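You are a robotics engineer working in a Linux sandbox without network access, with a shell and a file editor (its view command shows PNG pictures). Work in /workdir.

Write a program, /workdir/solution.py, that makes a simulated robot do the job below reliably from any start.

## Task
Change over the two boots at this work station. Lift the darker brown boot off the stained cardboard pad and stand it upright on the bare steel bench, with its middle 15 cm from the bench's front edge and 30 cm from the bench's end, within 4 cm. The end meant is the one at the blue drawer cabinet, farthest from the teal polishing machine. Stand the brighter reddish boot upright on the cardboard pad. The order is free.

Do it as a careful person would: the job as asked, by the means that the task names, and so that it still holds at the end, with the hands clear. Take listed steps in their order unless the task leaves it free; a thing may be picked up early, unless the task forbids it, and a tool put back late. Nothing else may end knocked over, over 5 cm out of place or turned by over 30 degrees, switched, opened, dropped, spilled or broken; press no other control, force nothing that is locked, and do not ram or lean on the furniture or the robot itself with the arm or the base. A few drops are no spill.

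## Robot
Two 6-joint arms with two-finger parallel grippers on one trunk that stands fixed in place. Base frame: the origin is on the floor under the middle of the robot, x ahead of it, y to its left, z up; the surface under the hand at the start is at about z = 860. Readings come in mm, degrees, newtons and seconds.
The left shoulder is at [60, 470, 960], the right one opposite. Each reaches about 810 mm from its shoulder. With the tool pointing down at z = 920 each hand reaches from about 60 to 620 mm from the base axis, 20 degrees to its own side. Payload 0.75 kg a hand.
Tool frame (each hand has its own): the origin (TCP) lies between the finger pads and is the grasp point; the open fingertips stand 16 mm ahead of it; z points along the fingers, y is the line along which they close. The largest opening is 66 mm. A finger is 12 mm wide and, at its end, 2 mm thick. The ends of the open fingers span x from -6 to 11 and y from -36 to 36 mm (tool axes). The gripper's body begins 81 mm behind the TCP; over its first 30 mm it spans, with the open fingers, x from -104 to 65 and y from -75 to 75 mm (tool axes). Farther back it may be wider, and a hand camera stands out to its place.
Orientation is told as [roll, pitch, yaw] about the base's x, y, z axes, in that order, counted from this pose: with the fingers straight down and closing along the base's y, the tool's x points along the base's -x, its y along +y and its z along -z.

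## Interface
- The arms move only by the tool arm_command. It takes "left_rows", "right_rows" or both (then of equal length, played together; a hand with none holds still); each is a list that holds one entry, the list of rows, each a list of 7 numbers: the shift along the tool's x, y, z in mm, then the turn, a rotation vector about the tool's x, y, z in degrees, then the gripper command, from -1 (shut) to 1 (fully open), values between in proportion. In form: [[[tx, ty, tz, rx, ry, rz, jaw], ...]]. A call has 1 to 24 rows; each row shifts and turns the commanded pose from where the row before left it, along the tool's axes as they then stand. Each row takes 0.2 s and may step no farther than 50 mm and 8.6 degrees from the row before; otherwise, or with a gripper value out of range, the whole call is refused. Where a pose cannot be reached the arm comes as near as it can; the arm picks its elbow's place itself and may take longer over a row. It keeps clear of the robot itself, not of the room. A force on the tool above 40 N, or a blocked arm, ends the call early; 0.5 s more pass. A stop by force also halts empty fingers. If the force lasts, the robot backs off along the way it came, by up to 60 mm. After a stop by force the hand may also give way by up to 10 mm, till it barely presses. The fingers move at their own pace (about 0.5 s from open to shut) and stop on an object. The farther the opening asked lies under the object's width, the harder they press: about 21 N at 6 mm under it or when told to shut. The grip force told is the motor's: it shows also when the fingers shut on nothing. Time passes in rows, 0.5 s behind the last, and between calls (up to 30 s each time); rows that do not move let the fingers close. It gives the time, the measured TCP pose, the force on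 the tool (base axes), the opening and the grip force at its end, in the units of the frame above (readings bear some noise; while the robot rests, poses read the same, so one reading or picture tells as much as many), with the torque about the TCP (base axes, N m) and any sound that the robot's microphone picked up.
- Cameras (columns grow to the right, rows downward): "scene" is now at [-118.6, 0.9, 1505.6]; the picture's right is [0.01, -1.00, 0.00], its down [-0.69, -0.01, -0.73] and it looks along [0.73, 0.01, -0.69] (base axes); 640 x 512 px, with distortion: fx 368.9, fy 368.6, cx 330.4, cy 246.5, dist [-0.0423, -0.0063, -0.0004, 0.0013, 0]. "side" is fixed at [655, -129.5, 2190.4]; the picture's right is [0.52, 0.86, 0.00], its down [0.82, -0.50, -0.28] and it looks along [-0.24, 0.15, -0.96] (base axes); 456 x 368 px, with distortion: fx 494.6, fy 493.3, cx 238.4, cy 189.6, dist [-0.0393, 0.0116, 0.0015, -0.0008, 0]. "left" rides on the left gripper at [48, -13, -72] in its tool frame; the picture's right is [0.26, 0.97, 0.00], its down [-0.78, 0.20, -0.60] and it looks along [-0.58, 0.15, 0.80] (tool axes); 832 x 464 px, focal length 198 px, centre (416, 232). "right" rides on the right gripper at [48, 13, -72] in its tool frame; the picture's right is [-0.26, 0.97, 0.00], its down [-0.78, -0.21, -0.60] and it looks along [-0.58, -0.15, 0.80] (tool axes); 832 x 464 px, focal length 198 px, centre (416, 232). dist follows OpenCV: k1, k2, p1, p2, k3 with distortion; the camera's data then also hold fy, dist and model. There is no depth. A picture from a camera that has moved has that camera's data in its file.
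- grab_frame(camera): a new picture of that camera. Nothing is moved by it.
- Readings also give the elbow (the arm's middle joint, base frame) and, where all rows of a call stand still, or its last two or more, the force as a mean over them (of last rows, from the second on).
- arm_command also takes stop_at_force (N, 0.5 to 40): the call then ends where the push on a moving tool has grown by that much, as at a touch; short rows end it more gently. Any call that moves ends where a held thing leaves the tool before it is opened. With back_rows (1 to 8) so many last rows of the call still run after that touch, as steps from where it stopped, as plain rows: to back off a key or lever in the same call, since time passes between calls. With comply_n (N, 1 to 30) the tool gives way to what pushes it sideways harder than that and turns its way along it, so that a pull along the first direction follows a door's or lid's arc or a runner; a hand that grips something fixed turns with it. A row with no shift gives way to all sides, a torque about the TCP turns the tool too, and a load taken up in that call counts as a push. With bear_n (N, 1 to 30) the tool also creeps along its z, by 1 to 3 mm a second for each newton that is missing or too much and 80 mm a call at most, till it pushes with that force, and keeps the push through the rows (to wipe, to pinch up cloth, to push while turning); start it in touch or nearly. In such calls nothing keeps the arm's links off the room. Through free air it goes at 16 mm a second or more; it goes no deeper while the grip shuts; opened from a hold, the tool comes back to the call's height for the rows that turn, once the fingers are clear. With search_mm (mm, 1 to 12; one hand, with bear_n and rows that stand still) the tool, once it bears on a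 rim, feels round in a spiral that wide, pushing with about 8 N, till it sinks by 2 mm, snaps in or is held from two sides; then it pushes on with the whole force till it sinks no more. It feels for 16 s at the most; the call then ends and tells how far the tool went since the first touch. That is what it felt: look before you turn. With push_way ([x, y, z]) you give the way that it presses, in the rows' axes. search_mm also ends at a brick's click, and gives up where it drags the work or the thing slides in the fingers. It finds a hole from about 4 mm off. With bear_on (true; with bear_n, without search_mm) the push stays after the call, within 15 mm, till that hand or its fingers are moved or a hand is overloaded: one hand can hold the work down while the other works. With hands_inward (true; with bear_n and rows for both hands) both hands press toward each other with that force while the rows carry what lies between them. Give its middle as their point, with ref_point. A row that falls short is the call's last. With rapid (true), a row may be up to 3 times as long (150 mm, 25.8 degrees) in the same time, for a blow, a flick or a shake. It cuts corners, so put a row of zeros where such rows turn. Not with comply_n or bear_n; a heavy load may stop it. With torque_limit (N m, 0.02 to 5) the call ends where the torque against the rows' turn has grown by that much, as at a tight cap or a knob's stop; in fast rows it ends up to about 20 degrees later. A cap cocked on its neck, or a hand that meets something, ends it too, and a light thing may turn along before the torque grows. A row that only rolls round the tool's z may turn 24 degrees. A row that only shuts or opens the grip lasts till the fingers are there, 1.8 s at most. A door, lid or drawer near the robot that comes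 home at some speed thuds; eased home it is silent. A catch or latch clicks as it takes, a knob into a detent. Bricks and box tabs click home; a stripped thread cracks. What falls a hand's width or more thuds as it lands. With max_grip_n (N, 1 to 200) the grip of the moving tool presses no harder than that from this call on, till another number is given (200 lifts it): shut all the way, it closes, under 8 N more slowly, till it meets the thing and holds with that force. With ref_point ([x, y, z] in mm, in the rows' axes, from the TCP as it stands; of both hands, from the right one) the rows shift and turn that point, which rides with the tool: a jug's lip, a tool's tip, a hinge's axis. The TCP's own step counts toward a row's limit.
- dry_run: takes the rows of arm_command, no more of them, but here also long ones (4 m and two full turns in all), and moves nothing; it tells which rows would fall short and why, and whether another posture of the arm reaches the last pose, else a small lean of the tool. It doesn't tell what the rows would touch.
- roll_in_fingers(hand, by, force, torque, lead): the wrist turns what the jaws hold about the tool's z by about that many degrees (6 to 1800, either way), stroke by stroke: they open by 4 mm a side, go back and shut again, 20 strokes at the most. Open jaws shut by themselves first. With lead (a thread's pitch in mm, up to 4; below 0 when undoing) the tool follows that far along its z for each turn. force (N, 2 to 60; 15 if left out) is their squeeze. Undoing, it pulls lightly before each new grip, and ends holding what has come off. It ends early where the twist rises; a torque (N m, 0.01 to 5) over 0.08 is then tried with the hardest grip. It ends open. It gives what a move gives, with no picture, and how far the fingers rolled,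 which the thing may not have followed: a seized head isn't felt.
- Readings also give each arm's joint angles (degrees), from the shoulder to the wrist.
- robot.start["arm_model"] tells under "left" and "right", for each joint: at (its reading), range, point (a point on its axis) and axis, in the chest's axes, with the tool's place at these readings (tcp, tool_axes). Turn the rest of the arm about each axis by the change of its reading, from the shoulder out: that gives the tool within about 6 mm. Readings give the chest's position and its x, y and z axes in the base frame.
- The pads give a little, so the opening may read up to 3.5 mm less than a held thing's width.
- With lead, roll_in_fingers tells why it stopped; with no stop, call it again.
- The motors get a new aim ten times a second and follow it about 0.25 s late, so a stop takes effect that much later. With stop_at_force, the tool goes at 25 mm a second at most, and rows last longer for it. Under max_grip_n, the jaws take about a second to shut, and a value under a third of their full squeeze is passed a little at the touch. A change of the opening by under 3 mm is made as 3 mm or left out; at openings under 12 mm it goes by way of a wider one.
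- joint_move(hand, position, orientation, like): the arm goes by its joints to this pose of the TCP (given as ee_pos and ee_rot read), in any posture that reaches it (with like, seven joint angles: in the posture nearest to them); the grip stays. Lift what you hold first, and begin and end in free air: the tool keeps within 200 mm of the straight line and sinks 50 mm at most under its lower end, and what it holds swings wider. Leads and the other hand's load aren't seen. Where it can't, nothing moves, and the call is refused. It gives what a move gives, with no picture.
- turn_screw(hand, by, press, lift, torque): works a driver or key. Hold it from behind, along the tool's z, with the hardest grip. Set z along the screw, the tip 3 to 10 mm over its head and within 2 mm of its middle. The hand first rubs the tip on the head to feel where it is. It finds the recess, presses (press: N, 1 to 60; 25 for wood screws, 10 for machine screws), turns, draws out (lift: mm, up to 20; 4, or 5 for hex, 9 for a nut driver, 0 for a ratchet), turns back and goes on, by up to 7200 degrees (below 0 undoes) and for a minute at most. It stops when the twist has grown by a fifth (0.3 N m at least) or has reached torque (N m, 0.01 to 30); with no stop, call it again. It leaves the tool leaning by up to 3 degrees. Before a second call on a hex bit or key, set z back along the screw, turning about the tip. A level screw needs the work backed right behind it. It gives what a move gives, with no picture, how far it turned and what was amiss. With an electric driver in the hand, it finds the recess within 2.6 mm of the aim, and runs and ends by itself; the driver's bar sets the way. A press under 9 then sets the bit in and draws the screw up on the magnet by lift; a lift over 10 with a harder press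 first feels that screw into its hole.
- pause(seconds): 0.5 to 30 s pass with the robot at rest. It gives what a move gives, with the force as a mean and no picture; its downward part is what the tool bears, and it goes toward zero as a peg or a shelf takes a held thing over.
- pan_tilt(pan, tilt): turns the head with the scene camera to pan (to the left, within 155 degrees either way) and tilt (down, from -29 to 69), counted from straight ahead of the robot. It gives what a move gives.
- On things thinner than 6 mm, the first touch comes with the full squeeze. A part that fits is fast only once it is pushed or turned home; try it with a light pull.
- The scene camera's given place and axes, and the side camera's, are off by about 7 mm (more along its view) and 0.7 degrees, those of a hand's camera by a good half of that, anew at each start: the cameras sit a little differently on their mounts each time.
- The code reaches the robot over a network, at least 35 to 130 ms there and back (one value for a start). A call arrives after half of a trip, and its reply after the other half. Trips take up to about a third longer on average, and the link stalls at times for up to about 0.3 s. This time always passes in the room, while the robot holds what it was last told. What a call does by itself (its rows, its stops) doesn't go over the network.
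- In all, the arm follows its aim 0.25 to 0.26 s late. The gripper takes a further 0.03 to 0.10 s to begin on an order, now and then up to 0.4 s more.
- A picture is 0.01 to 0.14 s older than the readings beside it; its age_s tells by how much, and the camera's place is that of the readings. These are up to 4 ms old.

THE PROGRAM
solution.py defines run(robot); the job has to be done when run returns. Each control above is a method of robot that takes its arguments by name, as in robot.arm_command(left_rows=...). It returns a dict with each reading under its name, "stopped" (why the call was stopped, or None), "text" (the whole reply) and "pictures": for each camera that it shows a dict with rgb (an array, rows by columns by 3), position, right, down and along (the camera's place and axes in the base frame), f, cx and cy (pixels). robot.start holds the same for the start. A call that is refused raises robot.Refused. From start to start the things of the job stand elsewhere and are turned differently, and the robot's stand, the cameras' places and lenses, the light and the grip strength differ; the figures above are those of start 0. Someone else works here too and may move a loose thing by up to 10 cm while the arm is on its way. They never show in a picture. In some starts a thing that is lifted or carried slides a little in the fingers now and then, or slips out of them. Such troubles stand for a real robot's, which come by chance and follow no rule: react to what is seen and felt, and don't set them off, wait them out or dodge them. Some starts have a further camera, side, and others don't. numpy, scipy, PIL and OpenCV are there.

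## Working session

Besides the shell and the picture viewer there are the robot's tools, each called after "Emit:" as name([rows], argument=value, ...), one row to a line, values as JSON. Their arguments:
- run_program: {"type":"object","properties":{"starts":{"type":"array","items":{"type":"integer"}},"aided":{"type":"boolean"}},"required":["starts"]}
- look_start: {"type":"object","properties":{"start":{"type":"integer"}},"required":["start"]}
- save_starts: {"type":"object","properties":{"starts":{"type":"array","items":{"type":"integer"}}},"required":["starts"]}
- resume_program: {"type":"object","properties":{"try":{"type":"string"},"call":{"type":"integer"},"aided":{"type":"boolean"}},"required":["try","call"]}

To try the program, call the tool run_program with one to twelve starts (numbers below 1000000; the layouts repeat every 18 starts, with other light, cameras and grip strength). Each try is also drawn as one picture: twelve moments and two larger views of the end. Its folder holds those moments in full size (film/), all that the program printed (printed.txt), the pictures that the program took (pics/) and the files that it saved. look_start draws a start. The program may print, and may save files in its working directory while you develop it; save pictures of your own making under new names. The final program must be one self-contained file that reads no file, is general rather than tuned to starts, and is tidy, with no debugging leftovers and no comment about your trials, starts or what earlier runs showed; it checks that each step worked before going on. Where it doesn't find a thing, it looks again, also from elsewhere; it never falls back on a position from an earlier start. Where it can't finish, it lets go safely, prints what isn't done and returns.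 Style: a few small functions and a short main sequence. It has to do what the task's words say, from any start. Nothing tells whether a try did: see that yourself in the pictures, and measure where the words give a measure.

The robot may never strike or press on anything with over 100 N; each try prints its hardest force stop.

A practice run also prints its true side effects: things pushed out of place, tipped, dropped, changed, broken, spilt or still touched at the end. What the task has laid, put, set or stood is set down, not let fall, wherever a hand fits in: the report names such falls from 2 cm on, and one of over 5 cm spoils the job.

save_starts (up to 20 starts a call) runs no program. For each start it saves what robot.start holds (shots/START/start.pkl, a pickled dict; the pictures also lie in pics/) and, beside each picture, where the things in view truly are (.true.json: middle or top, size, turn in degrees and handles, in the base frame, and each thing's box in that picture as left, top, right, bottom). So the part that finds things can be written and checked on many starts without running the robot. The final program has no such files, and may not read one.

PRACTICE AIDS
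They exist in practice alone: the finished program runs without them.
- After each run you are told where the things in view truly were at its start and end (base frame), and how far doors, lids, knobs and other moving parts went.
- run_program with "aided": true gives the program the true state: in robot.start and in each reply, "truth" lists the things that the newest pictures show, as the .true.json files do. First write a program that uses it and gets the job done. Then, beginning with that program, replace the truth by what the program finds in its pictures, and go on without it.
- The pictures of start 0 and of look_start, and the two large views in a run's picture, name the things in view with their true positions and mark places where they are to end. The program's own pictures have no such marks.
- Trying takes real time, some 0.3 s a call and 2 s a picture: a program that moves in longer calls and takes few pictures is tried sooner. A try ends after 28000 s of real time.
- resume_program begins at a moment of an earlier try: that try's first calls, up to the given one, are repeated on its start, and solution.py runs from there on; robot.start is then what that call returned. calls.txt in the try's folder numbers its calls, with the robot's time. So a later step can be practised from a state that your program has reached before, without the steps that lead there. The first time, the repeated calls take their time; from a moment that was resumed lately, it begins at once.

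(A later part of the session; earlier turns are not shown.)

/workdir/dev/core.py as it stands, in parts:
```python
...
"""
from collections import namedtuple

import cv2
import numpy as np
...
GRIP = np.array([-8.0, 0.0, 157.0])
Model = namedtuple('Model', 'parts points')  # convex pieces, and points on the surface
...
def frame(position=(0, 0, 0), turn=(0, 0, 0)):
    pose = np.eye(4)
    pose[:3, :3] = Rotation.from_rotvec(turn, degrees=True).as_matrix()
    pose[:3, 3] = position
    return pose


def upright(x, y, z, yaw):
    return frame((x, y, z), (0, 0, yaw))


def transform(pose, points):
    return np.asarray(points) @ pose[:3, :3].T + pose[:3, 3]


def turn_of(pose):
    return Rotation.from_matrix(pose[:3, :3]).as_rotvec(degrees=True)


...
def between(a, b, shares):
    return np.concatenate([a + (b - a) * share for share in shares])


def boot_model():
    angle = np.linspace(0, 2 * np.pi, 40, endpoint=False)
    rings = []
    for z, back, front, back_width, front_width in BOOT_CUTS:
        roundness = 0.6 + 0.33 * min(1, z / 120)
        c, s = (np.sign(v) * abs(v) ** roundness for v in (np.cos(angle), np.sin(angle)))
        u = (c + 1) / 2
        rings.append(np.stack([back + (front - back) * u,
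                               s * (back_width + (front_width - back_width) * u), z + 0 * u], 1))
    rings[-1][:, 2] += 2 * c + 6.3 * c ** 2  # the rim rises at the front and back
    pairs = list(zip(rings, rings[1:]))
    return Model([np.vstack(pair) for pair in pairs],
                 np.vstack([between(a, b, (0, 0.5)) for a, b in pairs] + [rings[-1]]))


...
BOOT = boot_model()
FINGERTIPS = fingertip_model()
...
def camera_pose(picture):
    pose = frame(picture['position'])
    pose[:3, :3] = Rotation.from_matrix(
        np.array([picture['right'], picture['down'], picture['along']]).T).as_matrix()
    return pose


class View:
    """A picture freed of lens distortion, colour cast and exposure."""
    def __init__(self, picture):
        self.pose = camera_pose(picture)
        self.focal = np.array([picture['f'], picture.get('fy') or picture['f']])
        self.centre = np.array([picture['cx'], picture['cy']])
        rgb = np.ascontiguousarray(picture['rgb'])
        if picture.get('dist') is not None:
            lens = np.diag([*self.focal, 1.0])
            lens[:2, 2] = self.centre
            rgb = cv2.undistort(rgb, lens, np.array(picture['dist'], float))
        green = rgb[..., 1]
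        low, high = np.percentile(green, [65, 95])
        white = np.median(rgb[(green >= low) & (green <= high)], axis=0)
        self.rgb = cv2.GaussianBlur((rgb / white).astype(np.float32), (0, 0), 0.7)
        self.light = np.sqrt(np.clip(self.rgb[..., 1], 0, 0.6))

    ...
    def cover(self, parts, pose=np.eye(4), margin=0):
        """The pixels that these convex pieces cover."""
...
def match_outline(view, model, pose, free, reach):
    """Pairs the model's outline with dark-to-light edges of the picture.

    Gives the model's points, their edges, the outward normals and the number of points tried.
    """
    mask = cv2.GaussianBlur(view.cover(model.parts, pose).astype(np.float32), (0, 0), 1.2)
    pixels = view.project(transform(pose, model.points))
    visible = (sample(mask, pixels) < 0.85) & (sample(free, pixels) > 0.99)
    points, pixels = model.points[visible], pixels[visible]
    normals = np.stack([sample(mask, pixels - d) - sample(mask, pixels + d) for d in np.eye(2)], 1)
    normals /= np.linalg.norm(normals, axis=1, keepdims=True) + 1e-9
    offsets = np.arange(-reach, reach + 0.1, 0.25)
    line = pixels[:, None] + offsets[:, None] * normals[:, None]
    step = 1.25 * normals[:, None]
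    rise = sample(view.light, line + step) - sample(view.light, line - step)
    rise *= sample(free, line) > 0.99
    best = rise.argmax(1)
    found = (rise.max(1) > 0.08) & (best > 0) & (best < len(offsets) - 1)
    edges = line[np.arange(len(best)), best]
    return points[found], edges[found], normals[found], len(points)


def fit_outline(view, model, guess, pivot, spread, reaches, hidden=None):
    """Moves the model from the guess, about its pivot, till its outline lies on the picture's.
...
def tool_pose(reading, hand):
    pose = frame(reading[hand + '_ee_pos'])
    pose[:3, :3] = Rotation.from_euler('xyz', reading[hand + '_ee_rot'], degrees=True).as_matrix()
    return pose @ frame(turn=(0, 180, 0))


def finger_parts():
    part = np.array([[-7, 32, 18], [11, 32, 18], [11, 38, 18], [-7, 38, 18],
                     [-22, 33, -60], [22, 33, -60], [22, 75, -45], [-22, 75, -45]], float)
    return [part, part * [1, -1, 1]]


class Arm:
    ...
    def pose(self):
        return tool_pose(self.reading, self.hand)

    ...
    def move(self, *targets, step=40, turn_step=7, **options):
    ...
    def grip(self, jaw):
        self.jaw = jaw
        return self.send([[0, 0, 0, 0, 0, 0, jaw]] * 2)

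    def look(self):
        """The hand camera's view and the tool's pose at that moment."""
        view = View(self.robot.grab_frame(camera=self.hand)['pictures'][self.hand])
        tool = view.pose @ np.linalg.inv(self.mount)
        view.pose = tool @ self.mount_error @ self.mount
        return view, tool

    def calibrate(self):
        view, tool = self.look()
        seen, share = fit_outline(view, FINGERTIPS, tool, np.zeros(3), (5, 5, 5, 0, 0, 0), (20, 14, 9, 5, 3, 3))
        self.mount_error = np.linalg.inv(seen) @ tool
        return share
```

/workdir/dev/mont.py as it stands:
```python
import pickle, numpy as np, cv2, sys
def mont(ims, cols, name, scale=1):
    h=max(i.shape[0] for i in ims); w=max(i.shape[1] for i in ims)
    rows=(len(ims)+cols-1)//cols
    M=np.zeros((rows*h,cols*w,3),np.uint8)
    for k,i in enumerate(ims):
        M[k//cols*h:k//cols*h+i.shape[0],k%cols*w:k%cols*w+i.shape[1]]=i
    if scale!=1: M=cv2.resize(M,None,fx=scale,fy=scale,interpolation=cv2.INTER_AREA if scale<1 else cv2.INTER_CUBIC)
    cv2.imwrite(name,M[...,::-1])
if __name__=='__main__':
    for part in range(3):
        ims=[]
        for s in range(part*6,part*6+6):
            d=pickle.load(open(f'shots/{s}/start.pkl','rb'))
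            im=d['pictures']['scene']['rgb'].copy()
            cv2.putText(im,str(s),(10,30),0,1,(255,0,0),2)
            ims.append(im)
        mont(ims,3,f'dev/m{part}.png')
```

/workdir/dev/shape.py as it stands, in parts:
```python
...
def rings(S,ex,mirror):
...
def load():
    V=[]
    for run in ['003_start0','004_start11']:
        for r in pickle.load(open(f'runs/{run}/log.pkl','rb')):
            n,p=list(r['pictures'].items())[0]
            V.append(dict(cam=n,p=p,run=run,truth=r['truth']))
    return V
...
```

View /workdir/runs/005_start3/film.png

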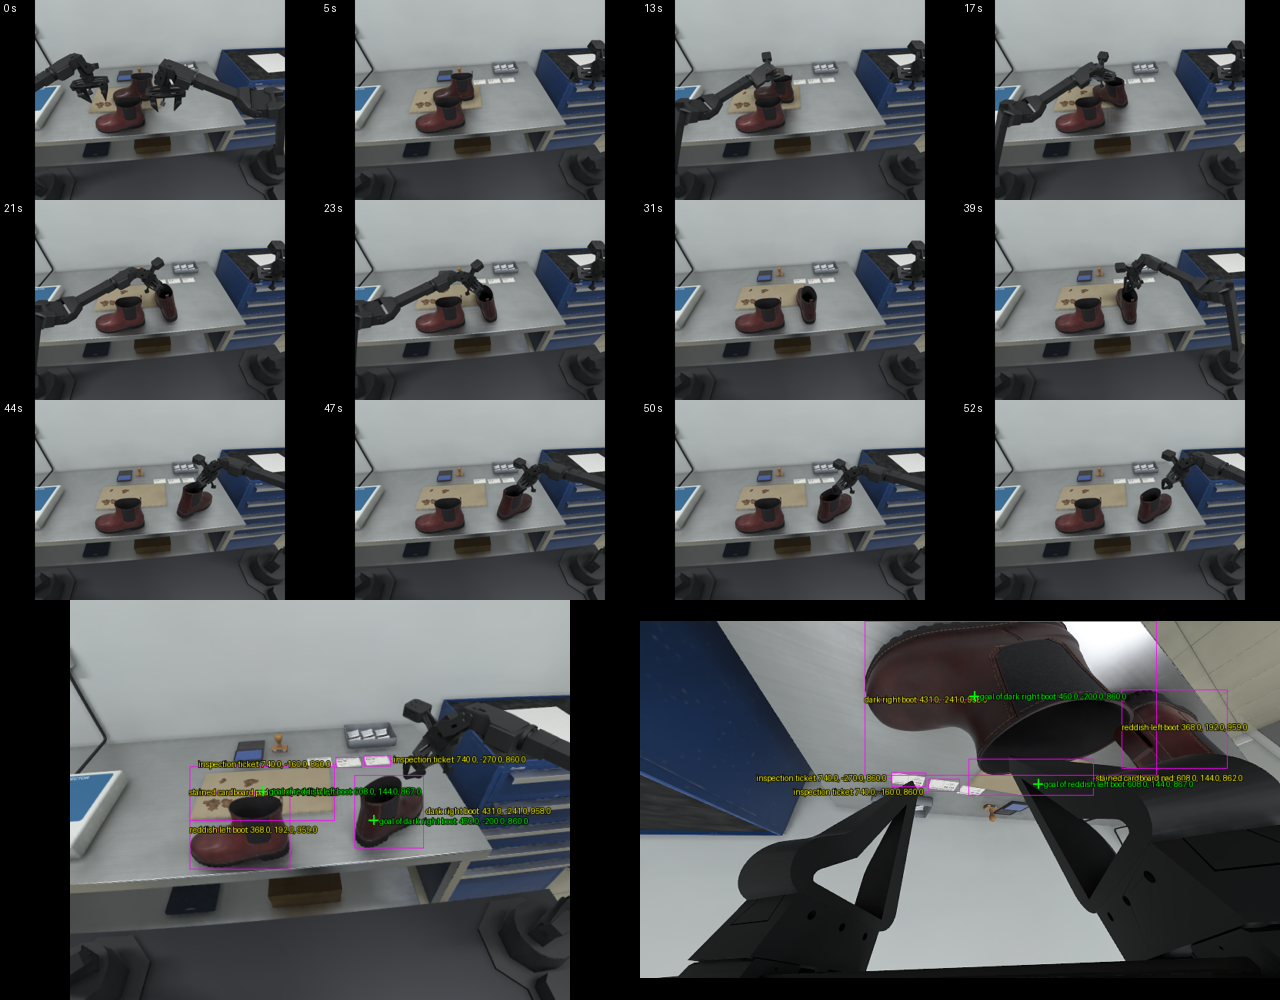

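```bash
cd /workdir; cat > dev/util.py <<'E'
import json, cv2, numpy as np, sys, glob, pickle
sys.path.insert(0,'/workdir/dev')
from mont import mont
np.set_printoptions(precision=1, suppress=True, linewidth=200)
def pic(path):
    p=json.load(open(path[:-4]+'.json')); p={k:(np.array(v) if isinstance(v,list) else v) for k,v in p.items()}
    p['rgb']=cv2.imread(path)[...,::-1].copy(); return p
def show_view(v,gain=170): return np.clip(np.sqrt(np.clip(v.rgb,0,9))*gain,0,255).astype(np.uint8).copy()
def outline(im,mask,col):
    cs,_=cv2.findContours(mask,cv2.RETR_LIST,cv2.CHAIN_APPROX_NONE); cv2.drawContours(im,cs,-1,col,1)
E
cat > dev/t3.py <<'E'
from util import *; from core import *
D='runs/005_start3/pics/'
st=pickle.load(open('shots/3/start.pkl','rb')); ims=[]
for h,cal,names,b0 in (('left','004',['009','011','013','016','019'],upright(579,129,864,90)),('right','005',['038','040','042','045','048'],upright(474,-72,861,4))):
    mount=np.linalg.inv(tool_pose(st,h))@camera_pose(st['pictures'][h])
    v=View(pic(D+f'{cal}_{h}.png')); tool=v.pose@np.linalg.inv(mount)
    seen,share=fit_outline(v,FINGERTIPS,tool,np.zeros(3),(5,5,5,0,0,0),(20,14,9,5,3,3)); err=np.linalg.inv(seen)@tool
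    im=show_view(v); outline(im,v.cover(FINGERTIPS.parts,seen),(0,255,0)); ims.append(im[:360])
    boot=b0
    for n in names:
        v=View(pic(D+f'{n}_{h}.png')); tool=v.pose@np.linalg.inv(mount); v.pose=tool@err@mount
        hid=v.cover(finger_parts(),tool,3)
        boot,share=fit_outline(v,BOOT,boot,GRIP,(12,12,10,4,4,5),(25,18,12,8,5,3,3),hid)
        im=show_view(v); outline(im,v.cover(BOOT.parts,boot),(0,255,0)); outline(im,hid,(255,0,255)); ims.append(im[:360])
mont(ims,3,'dev/a.png',.75)
E
python3 dev/t3.py
```

```text
(no output)
```

View /workdir/dev/a.png

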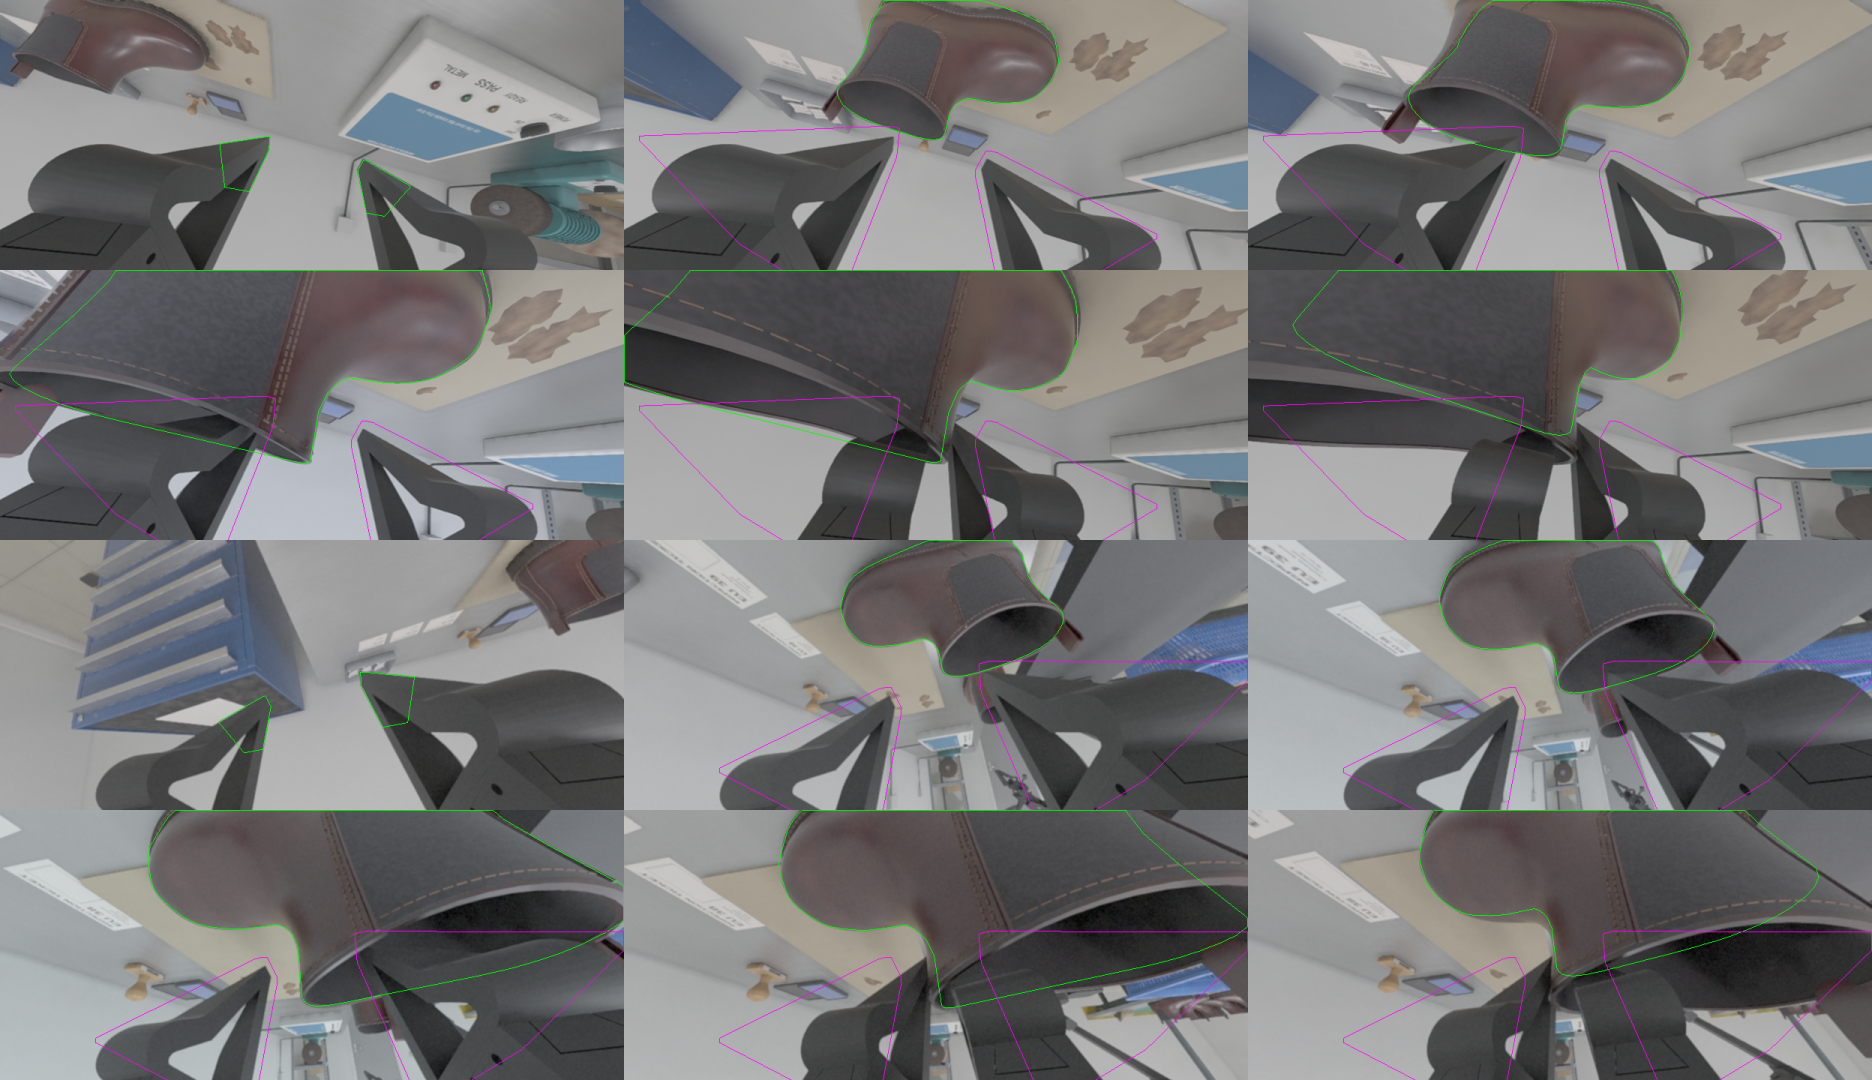

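```bash
cd /workdir; python3 - <<'E'
s=open('dev/core.py').read()
s=s.replace("self.light = np.sqrt(np.clip(self.rgb[..., 1], 0, 0.6))","self.light = np.clip(self.rgb[..., 1], 0.1, 0.55)")
s=s.replace("found = (rise.max(1) > 0.08)","found = (rise.max(1) > 0.1)")
s=s.replace("""    return Model([np.vstack(pair) for pair in pairs],
                 np.vstack([between(a, b, (0, 0.5)) for a, b in pairs] + [rings[-1]]))""","""    tab = box((-134, -9, 160), (-128, 9, 197))
    return Model([np.vstack(pair) for pair in pairs] + [tab],
                 np.vstack([between(a, b, (0, 0.5)) for a, b in pairs]
                           + [rings[-1], between(tab[::2], tab[1::2], (0.4, 0.6, 0.8, 1))]))""")
s=s.replace("def boot_model():","""def box(low, high):
    return np.array(list(product(*zip(low, high))), float)


def boot_model():""")
s=s.replace("from collections import namedtuple\n","from collections import namedtuple\nfrom itertools import product\n")
s=s.replace("""[[-7, 32, 18], [11, 32, 18], [11, 38, 18], [-7, 38, 18],
                     [-22, 33, -60], [22, 33, -60], [22, 75, -45], [-22, 75, -45]]""","""[[-3, 33, 16], [7, 33, 16], [7, 35, 16], [-3, 35, 16],
                     [-22, 33, -60], [22, 33, -60], [19, 75, -45], [-22, 75, -45]]""")
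open('dev/core.py','w').write(s)
E
sed -i "s/^        im=show_view(v); outline(im,v.cover(BOOT.parts,boot)/        print(n,share.round(2),transform(boot,GRIP),turn_of(boot@frame(turn=(0,0,-yaw_of(b0)))))\n&/" dev/t3.py; python3 dev/t3.py
```

```text
009 0.83 [ 585.6  129.6 1019. ] [3.4 1.4 1.8]
011 0.63 [ 585.8  126.9 1019.3] [3.5 0.8 2.7]
013 0.46 [ 587.5  125.3 1018.6] [3.7 1.5 1.7]
016 0.69 [ 581.4  124.9 1021.6] [  3.4   0.7 -14.8]
019 0.42 [ 586.9  127.1 1021.7] [  1.5  -1.6 -13.5]
038 0.75 [ 460.2  -70.9 1020.6] [ 0.7 -1.4  2.9]
040 0.66 [ 462.   -66.8 1019.3] [-1.7 -1.9  4.5]
042 0.72 [ 464.6  -70.8 1020.9] [-0.9 -1.1  4.7]
045 0.56 [ 461.   -61.6 1020.2] [-6.3 -1.4  8.6]
048 0.32 [ 459.9  -60.  1017.5] [-8.4 -1.1 11.9]
```

View /workdir/dev/a.png

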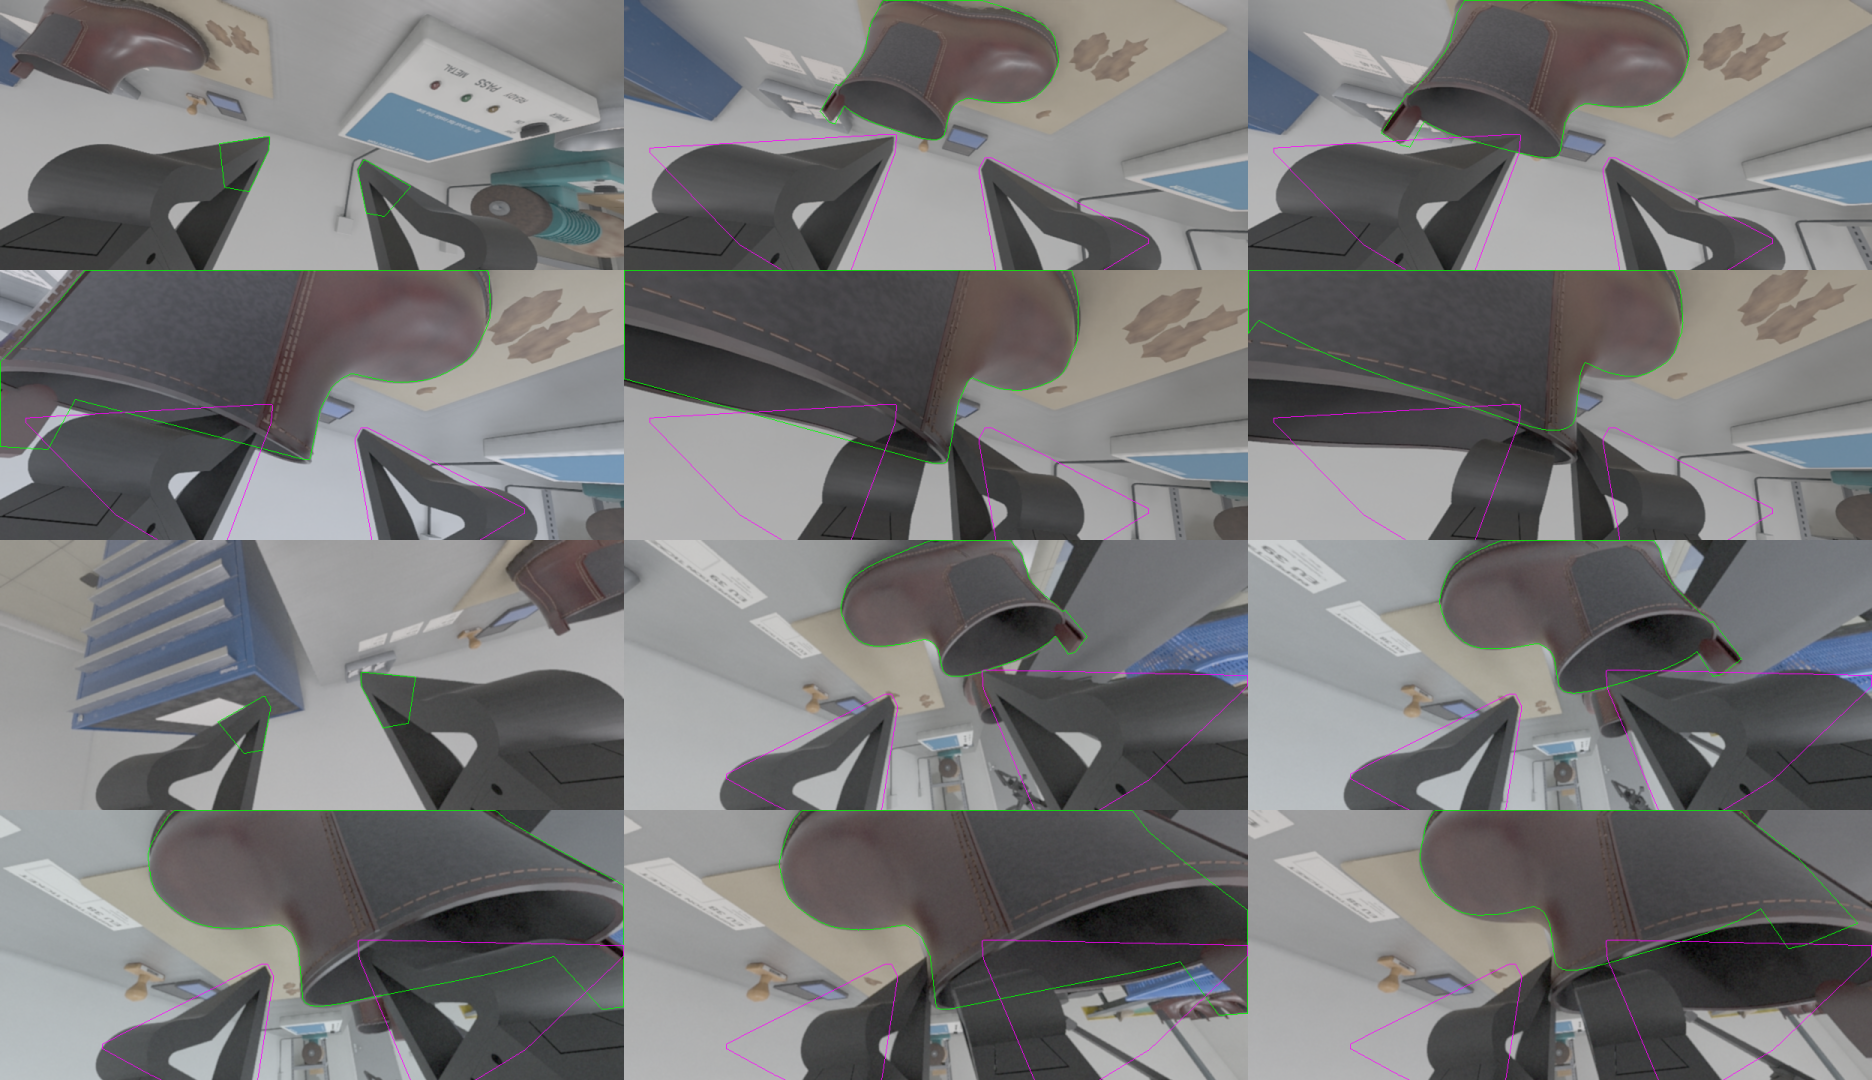

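```bash
cd /workdir; sed -i 's/sample(mask, pixels) < 0.85/sample(mask, pixels) < 0.78/; s/box((-134, -9, 160), (-128, 9, 197))/box((-134, -8, 160), (-129, 8, 196))/' dev/core.py
cat > dev/e4.py <<'E'
np.set_printoptions(precision=1, suppress=True, linewidth=200)
def show(a,tag):
    r,h=a.reading,a.hand
    print('  ',tag,'pos',a.pose[:3,3],'lag',a.pose[:3,3]-a.aim[:3,3],turn_of(a.pose@np.linalg.inv(a.aim)),'w',r[h+'_grip_width'],r[h+'_grasp_force'],r['stopped'])
def tr(a,name): return [t for t in a.robot.pause(seconds=.5)['truth'] if name in t['name']][0]
def shifted(p,d): return frame(d)@p
def settle(a,target):
    for k in range(3):
        e=target[:3,3]-a.pose[:3,3]
        if np.linalg.norm(e)<2: break
        a.move(shifted(a.aim,e))
def cycle(robot,a,name,side,tilt,pitch,z,lat):
    print('CYCLE tilt',tilt,'pitch',pitch,'z',z,'lat',lat)
    t=tr(a,name); boot=upright(*t['centre'][:2],t['foot_top_z'][0],t['yaw'])
    H=frame([GRIP[0],lat*side,z],(0,-pitch,0))@frame(turn=(0,0,90*side))@frame(turn=(0,180-tilt,0))
    a.move(shifted(boot@H@frame((0,0,-100)),(0,0,10)))
    t=tr(a,name); boot=upright(*t['centre'][:2],t['foot_top_z'][0],t['yaw'])
    for back,sp in ((100,(12,12,10,4,4,5)),(55,(5,5,5,1,1,1)),(0,(4,4,4,.5,.5,.5))):
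        v,tool=a.look()
        boot,share=fit_outline(v,BOOT,boot,GRIP,sp,(25,18,12,8,5,3,3),v.cover(finger_parts(),tool,3))
        rel=np.linalg.inv(boot)@tool
        print('   fit',back,share.round(2),'grip',transform(boot,GRIP),turn_of(boot@frame(turn=(0,0,-t['yaw']))),'tool in boot',rel[:3,3],turn_of(rel@np.linalg.inv(H)))
        if back==0: break
        target=boot@H@frame((0,0,-55 if back==100 else 0))
        a.move(target,step=15)
        if back==55: settle(a,target)
    a.grip(-1); t1=tr(a,name); z0=a.pose[2,3]; p0=a.pose
    a.move(shifted(a.aim,(0,0,50)),step=10); show(a,'lift')
    r=robot.grab_frame(camera='scene'); t2=tr(a,name)
    h=t2['foot_top_z'][1]-t2['foot_top_z'][0]
    d=(np.array(t2['centre'])-t['centre']-(a.pose[:3,3]-p0[:3,3]))@upright(0,0,0,t2['yaw'])[:3,:3]
    v=View(r['pictures']['scene']); g=upright(*t2['centre'][:2],t2['centre'][2]-98.5,t2['yaw'])
    b,sh=fit_outline(v,BOOT,g,GRIP,(12,12,10,5,8,5),(8,5,4,3,2,2))
    print('   RESULT dyaw shut',t1['yaw']-t['yaw'],'lift',t2['yaw']-t['yaw'],'tilt',t2['tilt'],'bboxh',h,'centre shift',d,'scenefit',turn_of(np.linalg.inv(g)@b),sh.round(2))
    a.move(shifted(a.aim,(0,0,-50)),step=8); a.grip(1); a.move(a.aim@frame((0,0,-80)),step=15)
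def run(robot):
    L,R=Arm(robot,'left'),Arm(robot,'right')
    PL=frame((330,520,1150))@frame(turn=(0,140,0)); PR=frame((330,-450,1150))@frame(turn=(0,140,0))
    L.move(shifted(L.aim,(0,0,60)),PL); R.move(PR)
    print('calib',L.calibrate(),L.mount_error[:3,3])
    for c in [(35,0,157,0),(35,7,157,0),(35,-7,157,0),(35,0,147,0),(35,0,165,0),(15,0,157,0),(15,7,157,0),(0,0,157,0),(35,0,157,5),(35,0,157,-5),(45,0,157,0),(25,7,150,0)]:
        cycle(robot,L,'redd',-1,*c)
E
cat dev/core.py dev/e4.py > solution.py
```

```text
(no output)
```

Emit:
run_program(starts=[4], aided=true)

```text
start 4: the program ran to its end; ended at 251 s after 218 calls; force stops 0; side effects: none; picture: runs/006_start4/film.png
truly, at the start (base frame, mm): dark right boot middle [629.0, 179.0, 962.0], turned 90.0 degrees; reddish left boot middle [406.0, 232.0, 959.0], turned 97.0 degrees; stained cardboard pad middle [640.0, 230.0, 862.0], turned 90.0 degrees
truly, at the end (base frame, mm): dark right boot middle [631.0, 178.0, 962.0], turned 90.0 degrees; reddish left boot middle [368.0, 93.0, 952.0], turned -17.0 degrees; stained cardboard pad middle [644.0, 228.0, 862.0], turned 89.0 degrees
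08.3  165.9 1050.7] lag [-1.3  4.7 -5.6] [-4.4 -2.5 -0.1] w 3.8 27.9 None
   RESULT dyaw shut 0.0 lift 1.0 tilt 8 bboxh 235.0 centre shift [-9.1  0.2 -0.1] scenefit [-2.2  5.8 -1.1] 0.73
CYCLE tilt 35 pitch 0 z 157 lat 5
   fit 100 0.85 grip [ 397.1  146.3 1019.2] [-0.7  0.5 -0.1] tool in boot [ -1.8  63.4 241.6] [-5.5  0.8  0.2]
   fit 55 0.67 grip [ 399.2  146.1 1019. ] [-0.5  0.5 -0.2] tool in boot [ -5.9  33.7 211.3] [-7.   1.5  0.1]
   fit 0 0.49 grip [ 400.4  148.2 1018.7] [-0.7  0.5 -0.2] tool in boot [ -9.7  -7.2 157.6] [-6.1  1.4 -0.1]
   lift pos [ 402.9  142.9 1047.4] lag [ -1.8   4.5 -13.6] [-3.6 -1.7 -0.5] w 5.2 27.7 None
   RESULT dyaw shut 0.0 lift 20.0 tilt 5 bboxh 220.0 centre shift [-10.8  -1.2 -21.5] scenefit [-0.8  3.5 -3.2] 0.78
CYCLE tilt 35 pitch 0 z 157 lat -5
   fit 100 0.64 grip [ 388.6  137.  1015.6] [-1.4 -1.5  1.5] tool in boot [  4.6  70.3 240. ] [-5.3  3.8 -1.7]
   fit 55 0.66 grip [ 389.7  138.7 1015.6] [-1.7 -1.8  1.7] tool in boot [ -5.2  42.1 208.5] [-8.7  5.  -0.4]
   fit 0 0.48 grip [ 391.   139.3 1015.3] [-1.3 -1.9  1.7] tool in boot [ -9.1   1.5 158.2] [-9.2  5.8  0.7]
   lift pos [ 379.1  146.1 1036.2] lag [ -2.8   4.7 -17.5] [-5.9 -3.3 -0.2] w 12.8 27.9 None
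   RESULT dyaw shut -20.0 lift -15.0 tilt 9 bboxh 239.0 centre shift [-10.7  -3.5  -1. ] scenefit [-12.7  -5.8   4.4] 0.61
CYCLE tilt 45 pitch 0 z 157 lat 0
   fit 100 0.83 grip [ 387.5  117.9 1021.8] [ 0.8  1.2 -1.1] tool in boot [ -8.2  87.  222.1] [-10.6  -0.2   0.7]
   fit 55 0.59 grip [ 387.9  118.4 1022.1] [ 1.   1.5 -1. ] tool in boot [ -6.9  48.5 197. ] [-9.9 -0.1 -0.3]
   fit 0 0.48 grip [ 389.5  118.2 1020.2] [ 1.2  1.5 -1. ] tool in boot [ -9.1  -2.3 160.9] [-10.3   0.2  -0.4]
   lift pos [ 384.5  122.7 1045.3] lag [ -2.9   5.8 -14.2] [-6.3 -3.  -0.6] w 9.7 27.5 None
   RESULT dyaw shut -7.0 lift 3.0 tilt 10 bboxh 240.0 centre shift [-7.6 -7.6 -5.2] scenefit [-5.   9.8 -0.9] 0.7
CYCLE tilt 25 pitch 7 z 150 lat 0
   fit 100 0.67 grip [ 358.6   99.2 1011.9] [  0.9 -10.7  -0.3] tool in boot [  1.7  61.2 226.3] [-8.8  6.3  1.2]
   fit 55 0.67 grip [ 358.7  102.1 1011.6] [  0.2 -10.8  -0.4] tool in boot [-12.3  25.3 207.1] [-7.7 -4.6  1.4]
   fit 0 0.31 grip [ 355.   103.7 1009.9] [  0.5 -11.5   0. ] tool in boot [ -4.2  -5.8 154.4] [-10.9  -4.    2. ]
   lift pos [ 354.8  111.2 1017.7] lag [ -1.1   2.5 -14.9] [-5.8 -3.  -0.4] w 9.4 28.5 None
   RESULT dyaw shut -6.0 lift 0.0 tilt 10 bboxh 243.0 centre shift [ 1.1 -0.2  0.3] scenefit [-3.8 -2.5 -2.3] 0.41
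```

```bash
cd /workdir; cat runs/006*/printed.txt | grep -v "fit 100\|fit 55"
```

```text
calib 0.9841269841269841 [-0.5 -4.2 -7.3]
CYCLE tilt 35 pitch 0 z 157 lat 0
   fit 0 0.43 grip [ 463.7  284.8 1016.8] [-1.4  2.7 -1.2] tool in boot [ -8.3   0.8 154.3] [ 0.   0.4 -0.3]
   lift pos [ 462.4  284.6 1044.2] lag [ -1.   -0.6 -15.1] [ 0.7  1.9 -0.2] w 7.8 28.1 None
   RESULT dyaw shut -8.0 lift 3.0 tilt 9 bboxh 239.0 centre shift [-6.8 -1.7 -2.3] scenefit [-15.9   6.9  -0.9] 0.61
CYCLE tilt 35 pitch 7 z 157 lat 0
   fit 0 0.3 grip [ 462.4  264.2 1017. ] [-1.   2.4 -0.7] tool in boot [ -7.8  -0.4 152.1] [-1.5  2.9 -1. ]
   lift pos [ 460.9  266.3 1037.2] lag [ -2.    1.1 -19.6] [-1.6  0.6 -0.1] w 8.0 27.8 None
   RESULT dyaw shut -7.0 lift 4.0 tilt 7 bboxh 226.0 centre shift [-4.4 -1.7 -1.6] scenefit [-9.4  2.8 -1.1] 0.6
CYCLE tilt 35 pitch -7 z 157 lat 0
   fit 0 0.28 grip [ 460.4  255.1 1016.2] [-1.  -1.4  2.9] tool in boot [ -9.9  -2.  155.9] [-2.1  2.1 -0.3]
   lift pos [ 463.9  253.4 1042.5] lag [ -1.5   2.  -22.1] [-1.5  0.7 -0.1] w 8.4 27.8 None
   RESULT dyaw shut -11.0 lift 2.0 tilt 13 bboxh 258.0 centre shift [-12.1  -3.4  -2. ] scenefit [-6.9 11.5 -1.1] 0.55
CYCLE tilt 35 pitch 0 z 147 lat 0
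   fit 0 0.32 grip [ 458.7  228.6 1019.2] [-2.2 -6.9  4.5] tool in boot [-11.3  -3.5 150.3] [-7.7  8.1  1.7]
   lift pos [ 453.2  234.6 1019.3] lag [ -1.8   0.5 -12.9] [-4.4 -1.9 -0.6] w 14.9 27.7 None
   RESULT dyaw shut -3.0 lift -15.0 tilt 3 bboxh 204.0 centre shift [-3.7 -2.6 -3.2] scenefit [-5.7 -0.6  0. ] 0.69
CYCLE tilt 35 pitch 0 z 165 lat 0
   fit 0 0.26 grip [ 440.2  216.8 1024.3] [-4.1 -5.   3.1] tool in boot [ -8.6  -1.4 159.1] [-6.3  2.8  0.2]
   lift pos [ 440.   217.4 1054.5] lag [ -2.6   5.4 -19.5] [-4.2 -0.7 -0.5] w 8.4 27.7 None
   RESULT dyaw shut -6.0 lift 5.0 tilt 11 bboxh 246.0 centre shift [-10.4  -2.8  -1.3] scenefit [-13.7   1.4   0.5] 0.61
CYCLE tilt 15 pitch 0 z 157 lat 0
   fit 0 0.53 grip [ 438.7  183.5 1020.3] [-0.2  0.1 -1.1] tool in boot [ -8.8  -1.3 153. ] [-6.7  1.1 -0.3]
   lift pos [ 434.6  187.4 1045.4] lag [ -1.1   3.2 -14.8] [-4.3 -1.3 -0.5] w 5.0 28.5 None
   RESULT dyaw shut -6.0 lift 2.0 tilt 12 bboxh 250.0 centre shift [-9.4  0.   0.6] scenefit [-5.9  8.9  0.5] 0.71
CYCLE tilt 15 pitch 7 z 157 lat 0
   fit 0 0.49 grip [ 421.2  165.5 1018.4] [ 1.2  1.6 -2.2] tool in boot [ -7.6  -1.9 154.7] [-7.6  1.  -0.7]
   lift pos [ 418.   167.7 1042.5] lag [ -1.3   2.6 -10.5] [-4.3 -1.8  0.1] w 5.9 28.3 None
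   RESULT dyaw shut 1.0 lift 4.0 tilt 3 bboxh 212.0 centre shift [-2.8  1.3  0.8] scenefit [ 0.4  4.7 -0.7] 0.8
CYCLE tilt 0 pitch 0 z 157 lat 0
   fit 0 0.55 grip [ 411.8  162.8 1017. ] [-2.2 -0.3 -0.3] tool in boot [ -9.   -2.1 155.9] [-7.   1.2  0.2]
   lift pos [ 408.3  165.9 1050.7] lag [-1.3  4.7 -5.6] [-4.4 -2.5 -0.1] w 3.8 27.9 None
   RESULT dyaw shut 0.0 lift 1.0 tilt 8 bboxh 235.0 centre shift [-9.1  0.2 -0.1] scenefit [-2.2  5.8 -1.1] 0.73
CYCLE tilt 35 pitch 0 z 157 lat 5
   fit 0 0.49 grip [ 400.4  148.2 1018.7] [-0.7  0.5 -0.2] tool in boot [ -9.7  -7.2 157.6] [-6.1  1.4 -0.1]
   lift pos [ 402.9  142.9 1047.4] lag [ -1.8   4.5 -13.6] [-3.6 -1.7 -0.5] w 5.2 27.7 None
   RESULT dyaw shut 0.0 lift 20.0 tilt 5 bboxh 220.0 centre shift [-10.8  -1.2 -21.5] scenefit [-0.8  3.5 -3.2] 0.78
CYCLE tilt 35 pitch 0 z 157 lat -5
   fit 0 0.48 grip [ 391.   139.3 1015.3] [-1.3 -1.9  1.7] tool in boot [ -9.1   1.5 158.2] [-9.2  5.8  0.7]
   lift pos [ 379.1  146.1 1036.2] lag [ -2.8   4.7 -17.5] [-5.9 -3.3 -0.2] w 12.8 27.9 None
   RESULT dyaw shut -20.0 lift -15.0 tilt 9 bboxh 239.0 centre shift [-10.7  -3.5  -1. ] scenefit [-12.7  -5.8   4.4] 0.61
CYCLE tilt 45 pitch 0 z 157 lat 0
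   fit 0 0.48 grip [ 389.5  118.2 1020.2] [ 1.2  1.5 -1. ] tool in boot [ -9.1  -2.3 160.9] [-10.3   0.2  -0.4]
   lift pos [ 384.5  122.7 1045.3] lag [ -2.9   5.8 -14.2] [-6.3 -3.  -0.6] w 9.7 27.5 None
   RESULT dyaw shut -7.0 lift 3.0 tilt 10 bboxh 240.0 centre shift [-7.6 -7.6 -5.2] scenefit [-5.   9.8 -0.9] 0.7
CYCLE tilt 25 pitch 7 z 150 lat 0
   fit 0 0.31 grip [ 355.   103.7 1009.9] [  0.5 -11.5   0. ] tool in boot [ -4.2  -5.8 154.4] [-10.9  -4.    2. ]
   lift pos [ 354.8  111.2 1017.7] lag [ -1.1   2.5 -14.9] [-5.8 -3.  -0.4] w 9.4 28.5 None
   RESULT dyaw shut -6.0 lift 0.0 tilt 10 bboxh 243.0 centre shift [ 1.1 -0.2  0.3] scenefit [-3.8 -2.5 -2.3] 0.41
```

```bash
cd /workdir; head -n 36 runs/006*/printed.txt | cut -c1-170; sed -n 1,40p runs/006*/calls.txt | tr '\n' ';'; ls -l --time-style=full-iso runs/006*/pics/*.png | awk '{print $7,$9}' | sed 's/\.[0-9]* .*\// /' | head -30 | tr '\n' ';'
```

```text
calib 0.9841269841269841 [-0.5 -4.2 -7.3]
CYCLE tilt 35 pitch 0 z 157 lat 0
   fit 100 0.75 grip [ 461.4  284.8 1010.2] [-1.4  2.9 -1.3] tool in boot [-54.8 128.3 247.8] [-3.1 -0.5 -2.9]
   fit 55 0.61 grip [ 462.2  284.1 1014.3] [-1.   2.5 -1.3] tool in boot [ -6.8  32.5 202.5] [ 0.2  0.8 -0.2]
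   fit 0 0.43 grip [ 463.7  284.8 1016.8] [-1.4  2.7 -1.2] tool in boot [ -8.3   0.8 154.3] [ 0.   0.4 -0.3]
   lift pos [ 462.4  284.6 1044.2] lag [ -1.   -0.6 -15.1] [ 0.7  1.9 -0.2] w 7.8 28.1 None
   RESULT dyaw shut -8.0 lift 3.0 tilt 9 bboxh 239.0 centre shift [-6.8 -1.7 -2.3] scenefit [-15.9   6.9  -0.9] 0.61
CYCLE tilt 35 pitch 7 z 157 lat 0
   fit 100 0.65 grip [ 460.3  263.1 1013.3] [-0.7  2.3 -1.3] tool in boot [-12.3  65.1 243. ] [-3.4  2.4  1.4]
   fit 55 0.61 grip [ 461.9  264.  1013.6] [-0.8  2.6 -1.2] tool in boot [-11.8  36.1 206.5] [-2.2  3.1 -0.2]
   fit 0 0.3 grip [ 462.4  264.2 1017. ] [-1.   2.4 -0.7] tool in boot [ -7.8  -0.4 152.1] [-1.5  2.9 -1. ]
   lift pos [ 460.9  266.3 1037.2] lag [ -2.    1.1 -19.6] [-1.6  0.6 -0.1] w 8.0 27.8 None
   RESULT dyaw shut -7.0 lift 4.0 tilt 7 bboxh 226.0 centre shift [-4.4 -1.7 -1.6] scenefit [-9.4  2.8 -1.1] 0.6
CYCLE tilt 35 pitch -7 z 157 lat 0
   fit 100 0.54 grip [ 459.4  251.4 1014.8] [-0.2 -3.   3.1] tool in boot [ 11.5  50.3 246.2] [ 2.   2.4 -3. ]
   fit 55 0.61 grip [ 461.3  252.9 1015.4] [-0.5 -1.8  2.4] tool in boot [ -0.8  35.8 205.5] [-3.2  2.8  0.9]
   fit 0 0.28 grip [ 460.4  255.1 1016.2] [-1.  -1.4  2.9] tool in boot [ -9.9  -2.  155.9] [-2.1  2.1 -0.3]
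   lift pos [ 463.9  253.4 1042.5] lag [ -1.5   2.  -22.1] [-1.5  0.7 -0.1] w 8.4 27.8 None
   RESULT dyaw shut -11.0 lift 2.0 tilt 13 bboxh 258.0 centre shift [-12.1  -3.4  -2. ] scenefit [-6.9 11.5 -1.1] 0.55
CYCLE tilt 35 pitch 0 z 147 lat 0
   fit 100 0.54 grip [ 456.2  225.5 1016.5] [-1.9 -7.5  4.9] tool in boot [  7.4  43.9 241.2] [ 3.7  4.9 -4.3]
   fit 55 0.55 grip [ 458.4  226.7 1016.3] [-1.8 -7.4  4.3] tool in boot [ -5.4  34.5 198.7] [-4.5  5.8  1.5]
   fit 0 0.32 grip [ 458.7  228.6 1019.2] [-2.2 -6.9  4.5] tool in boot [-11.3  -3.5 150.3] [-7.7  8.1  1.7]
   lift pos [ 453.2  234.6 1019.3] lag [ -1.8   0.5 -12.9] [-4.4 -1.9 -0.6] w 14.9 27.7 None
   RESULT dyaw shut -3.0 lift -15.0 tilt 3 bboxh 204.0 centre shift [-3.7 -2.6 -3.2] scenefit [-5.7 -0.6  0. ] 0.69
CYCLE tilt 35 pitch 0 z 165 lat 0
   fit 100 0.49 grip [ 438.6  215.2 1018.7] [-4.6 -5.4  3.4] tool in boot [  1.4  51.  249.1] [2.1 2.7 0.6]
   fit 55 0.56 grip [ 440.6  215.8 1018.5] [-4.2 -5.   3.1] tool in boot [ -4.5  38.6 214.4] [-7.2  2.7  0.6]
   fit 0 0.26 grip [ 440.2  216.8 1024.3] [-4.1 -5.   3.1] tool in boot [ -8.6  -1.4 159.1] [-6.3  2.8  0.2]
   lift pos [ 440.   217.4 1054.5] lag [ -2.6   5.4 -19.5] [-4.2 -0.7 -0.5] w 8.4 27.7 None
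   RESULT dyaw shut -6.0 lift 5.0 tilt 11 bboxh 246.0 centre shift [-10.4  -2.8  -1.3] scenefit [-13.7   1.4   0.5] 0.61
CYCLE tilt 15 pitch 0 z 157 lat 0
   fit 100 0.67 grip [ 437.4  182.  1019.4] [-0.3 -0.  -1.7] tool in boot [ -1.   43.4 262.5] [-6.6  1.   1.9]
   fit 55 0.59 grip [ 438.5  183.  1019.5] [-0.2  0.3 -1.4] tool in boot [ -5.3  21.1 219.8] [-7.6  0.8 -0. ]
   fit 0 0.53 grip [ 438.7  183.5 1020.3] [-0.2  0.1 -1.1] tool in boot [ -8.8  -1.3 153. ] [-6.7  1.1 -0.3]
   lift pos [ 434.6  187.4 1045.4] lag [ -1.1   3.2 -14.8] [-4.3 -1.3 -0.5] w 5.0 28.5 None
1 2.6 s arm_command;2 5.4 s arm_command;3 5.4 s grab_frame;4 6.5 s pause;5 8.7 s arm_command;6 9.8 s pause;7 9.8 s grab_frame;8 12.2 s arm_command;9 12.3 s grab_frame;10 13.7 s arm_command;11 14.5 s arm_command;12 14.6 s grab_frame;13 16.0 s arm_command;14 17.1 s pause;15 18.8 s arm_command;16 18.9 s grab_frame;17 20.0 s pause;18 22.0 s arm_command;19 24.2 s arm_command;20 26.0 s arm_command;21 27.1 s pause;22 28.0 s arm_command;23 29.1 s pause;24 29.2 s grab_frame;25 30.6 s arm_command;26 30.7 s grab_frame;27 32.1 s arm_command;28 32.9 s arm_command;29 33.6 s arm_command;30 33.7 s grab_frame;31 35.1 s arm_command;32 36.2 s pause;33 38.0 s arm_command;34 38.0 s grab_frame;35 39.1 s pause;36 41.1 s arm_command;37 43.3 s arm_command;38 45.1 s arm_command;39 46.1 s pause;40 47.3 s arm_command;00:00:00 000_left.png;00:00:00 000_right.png;00:00:00 000_scene.png;00:00:00 000_side.png;00:00:00 004_left.png;00:00:00 008_left.png;00:00:00 011_left.png;00:00:00 014_left.png;00:00:00 019_scene.png;00:00:00 028_left.png;00:00:00 031_left.png;00:00:00 035_left.png;00:00:00 040_scene.png;00:00:00 050_left.png;00:00:00 052_left.png;00:00:00 055_left.png;00:00:00 060_scene.png;00:00:00 069_left.png;00:00:00 072_left.png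;00:00:00 077_left.png;00:00:00 082_scene.png;00:00:00 091_left.png;00:00:00 094_left.png;00:00:00 097_left.png;00:00:00 102_scene.png;00:00:00 111_left.png;00:00:00 113_left.png;00:00:00 119_left.png;00:00:00 124_scene.png;00:00:00 133_left.png;
```

```bash
cd /workdir; cat > dev/t4.py <<'E'
from util import *; from core import *
D='runs/006_start4/pics/'
fs=sorted(glob.glob(D+'*_left.png'))[2:]
ims=[pic(f)['rgb'][:330,100:740] for f in [fs[i] for i in (0,1,2,9,10,11,15,16,17,21,22,23)]]
mont([np.clip((i/255.)**.7*280,0,255).astype(np.uint8) for i in ims],3,'dev/a.png',.95)
E
python3 dev/t4.py
```

```text
(no output)
```

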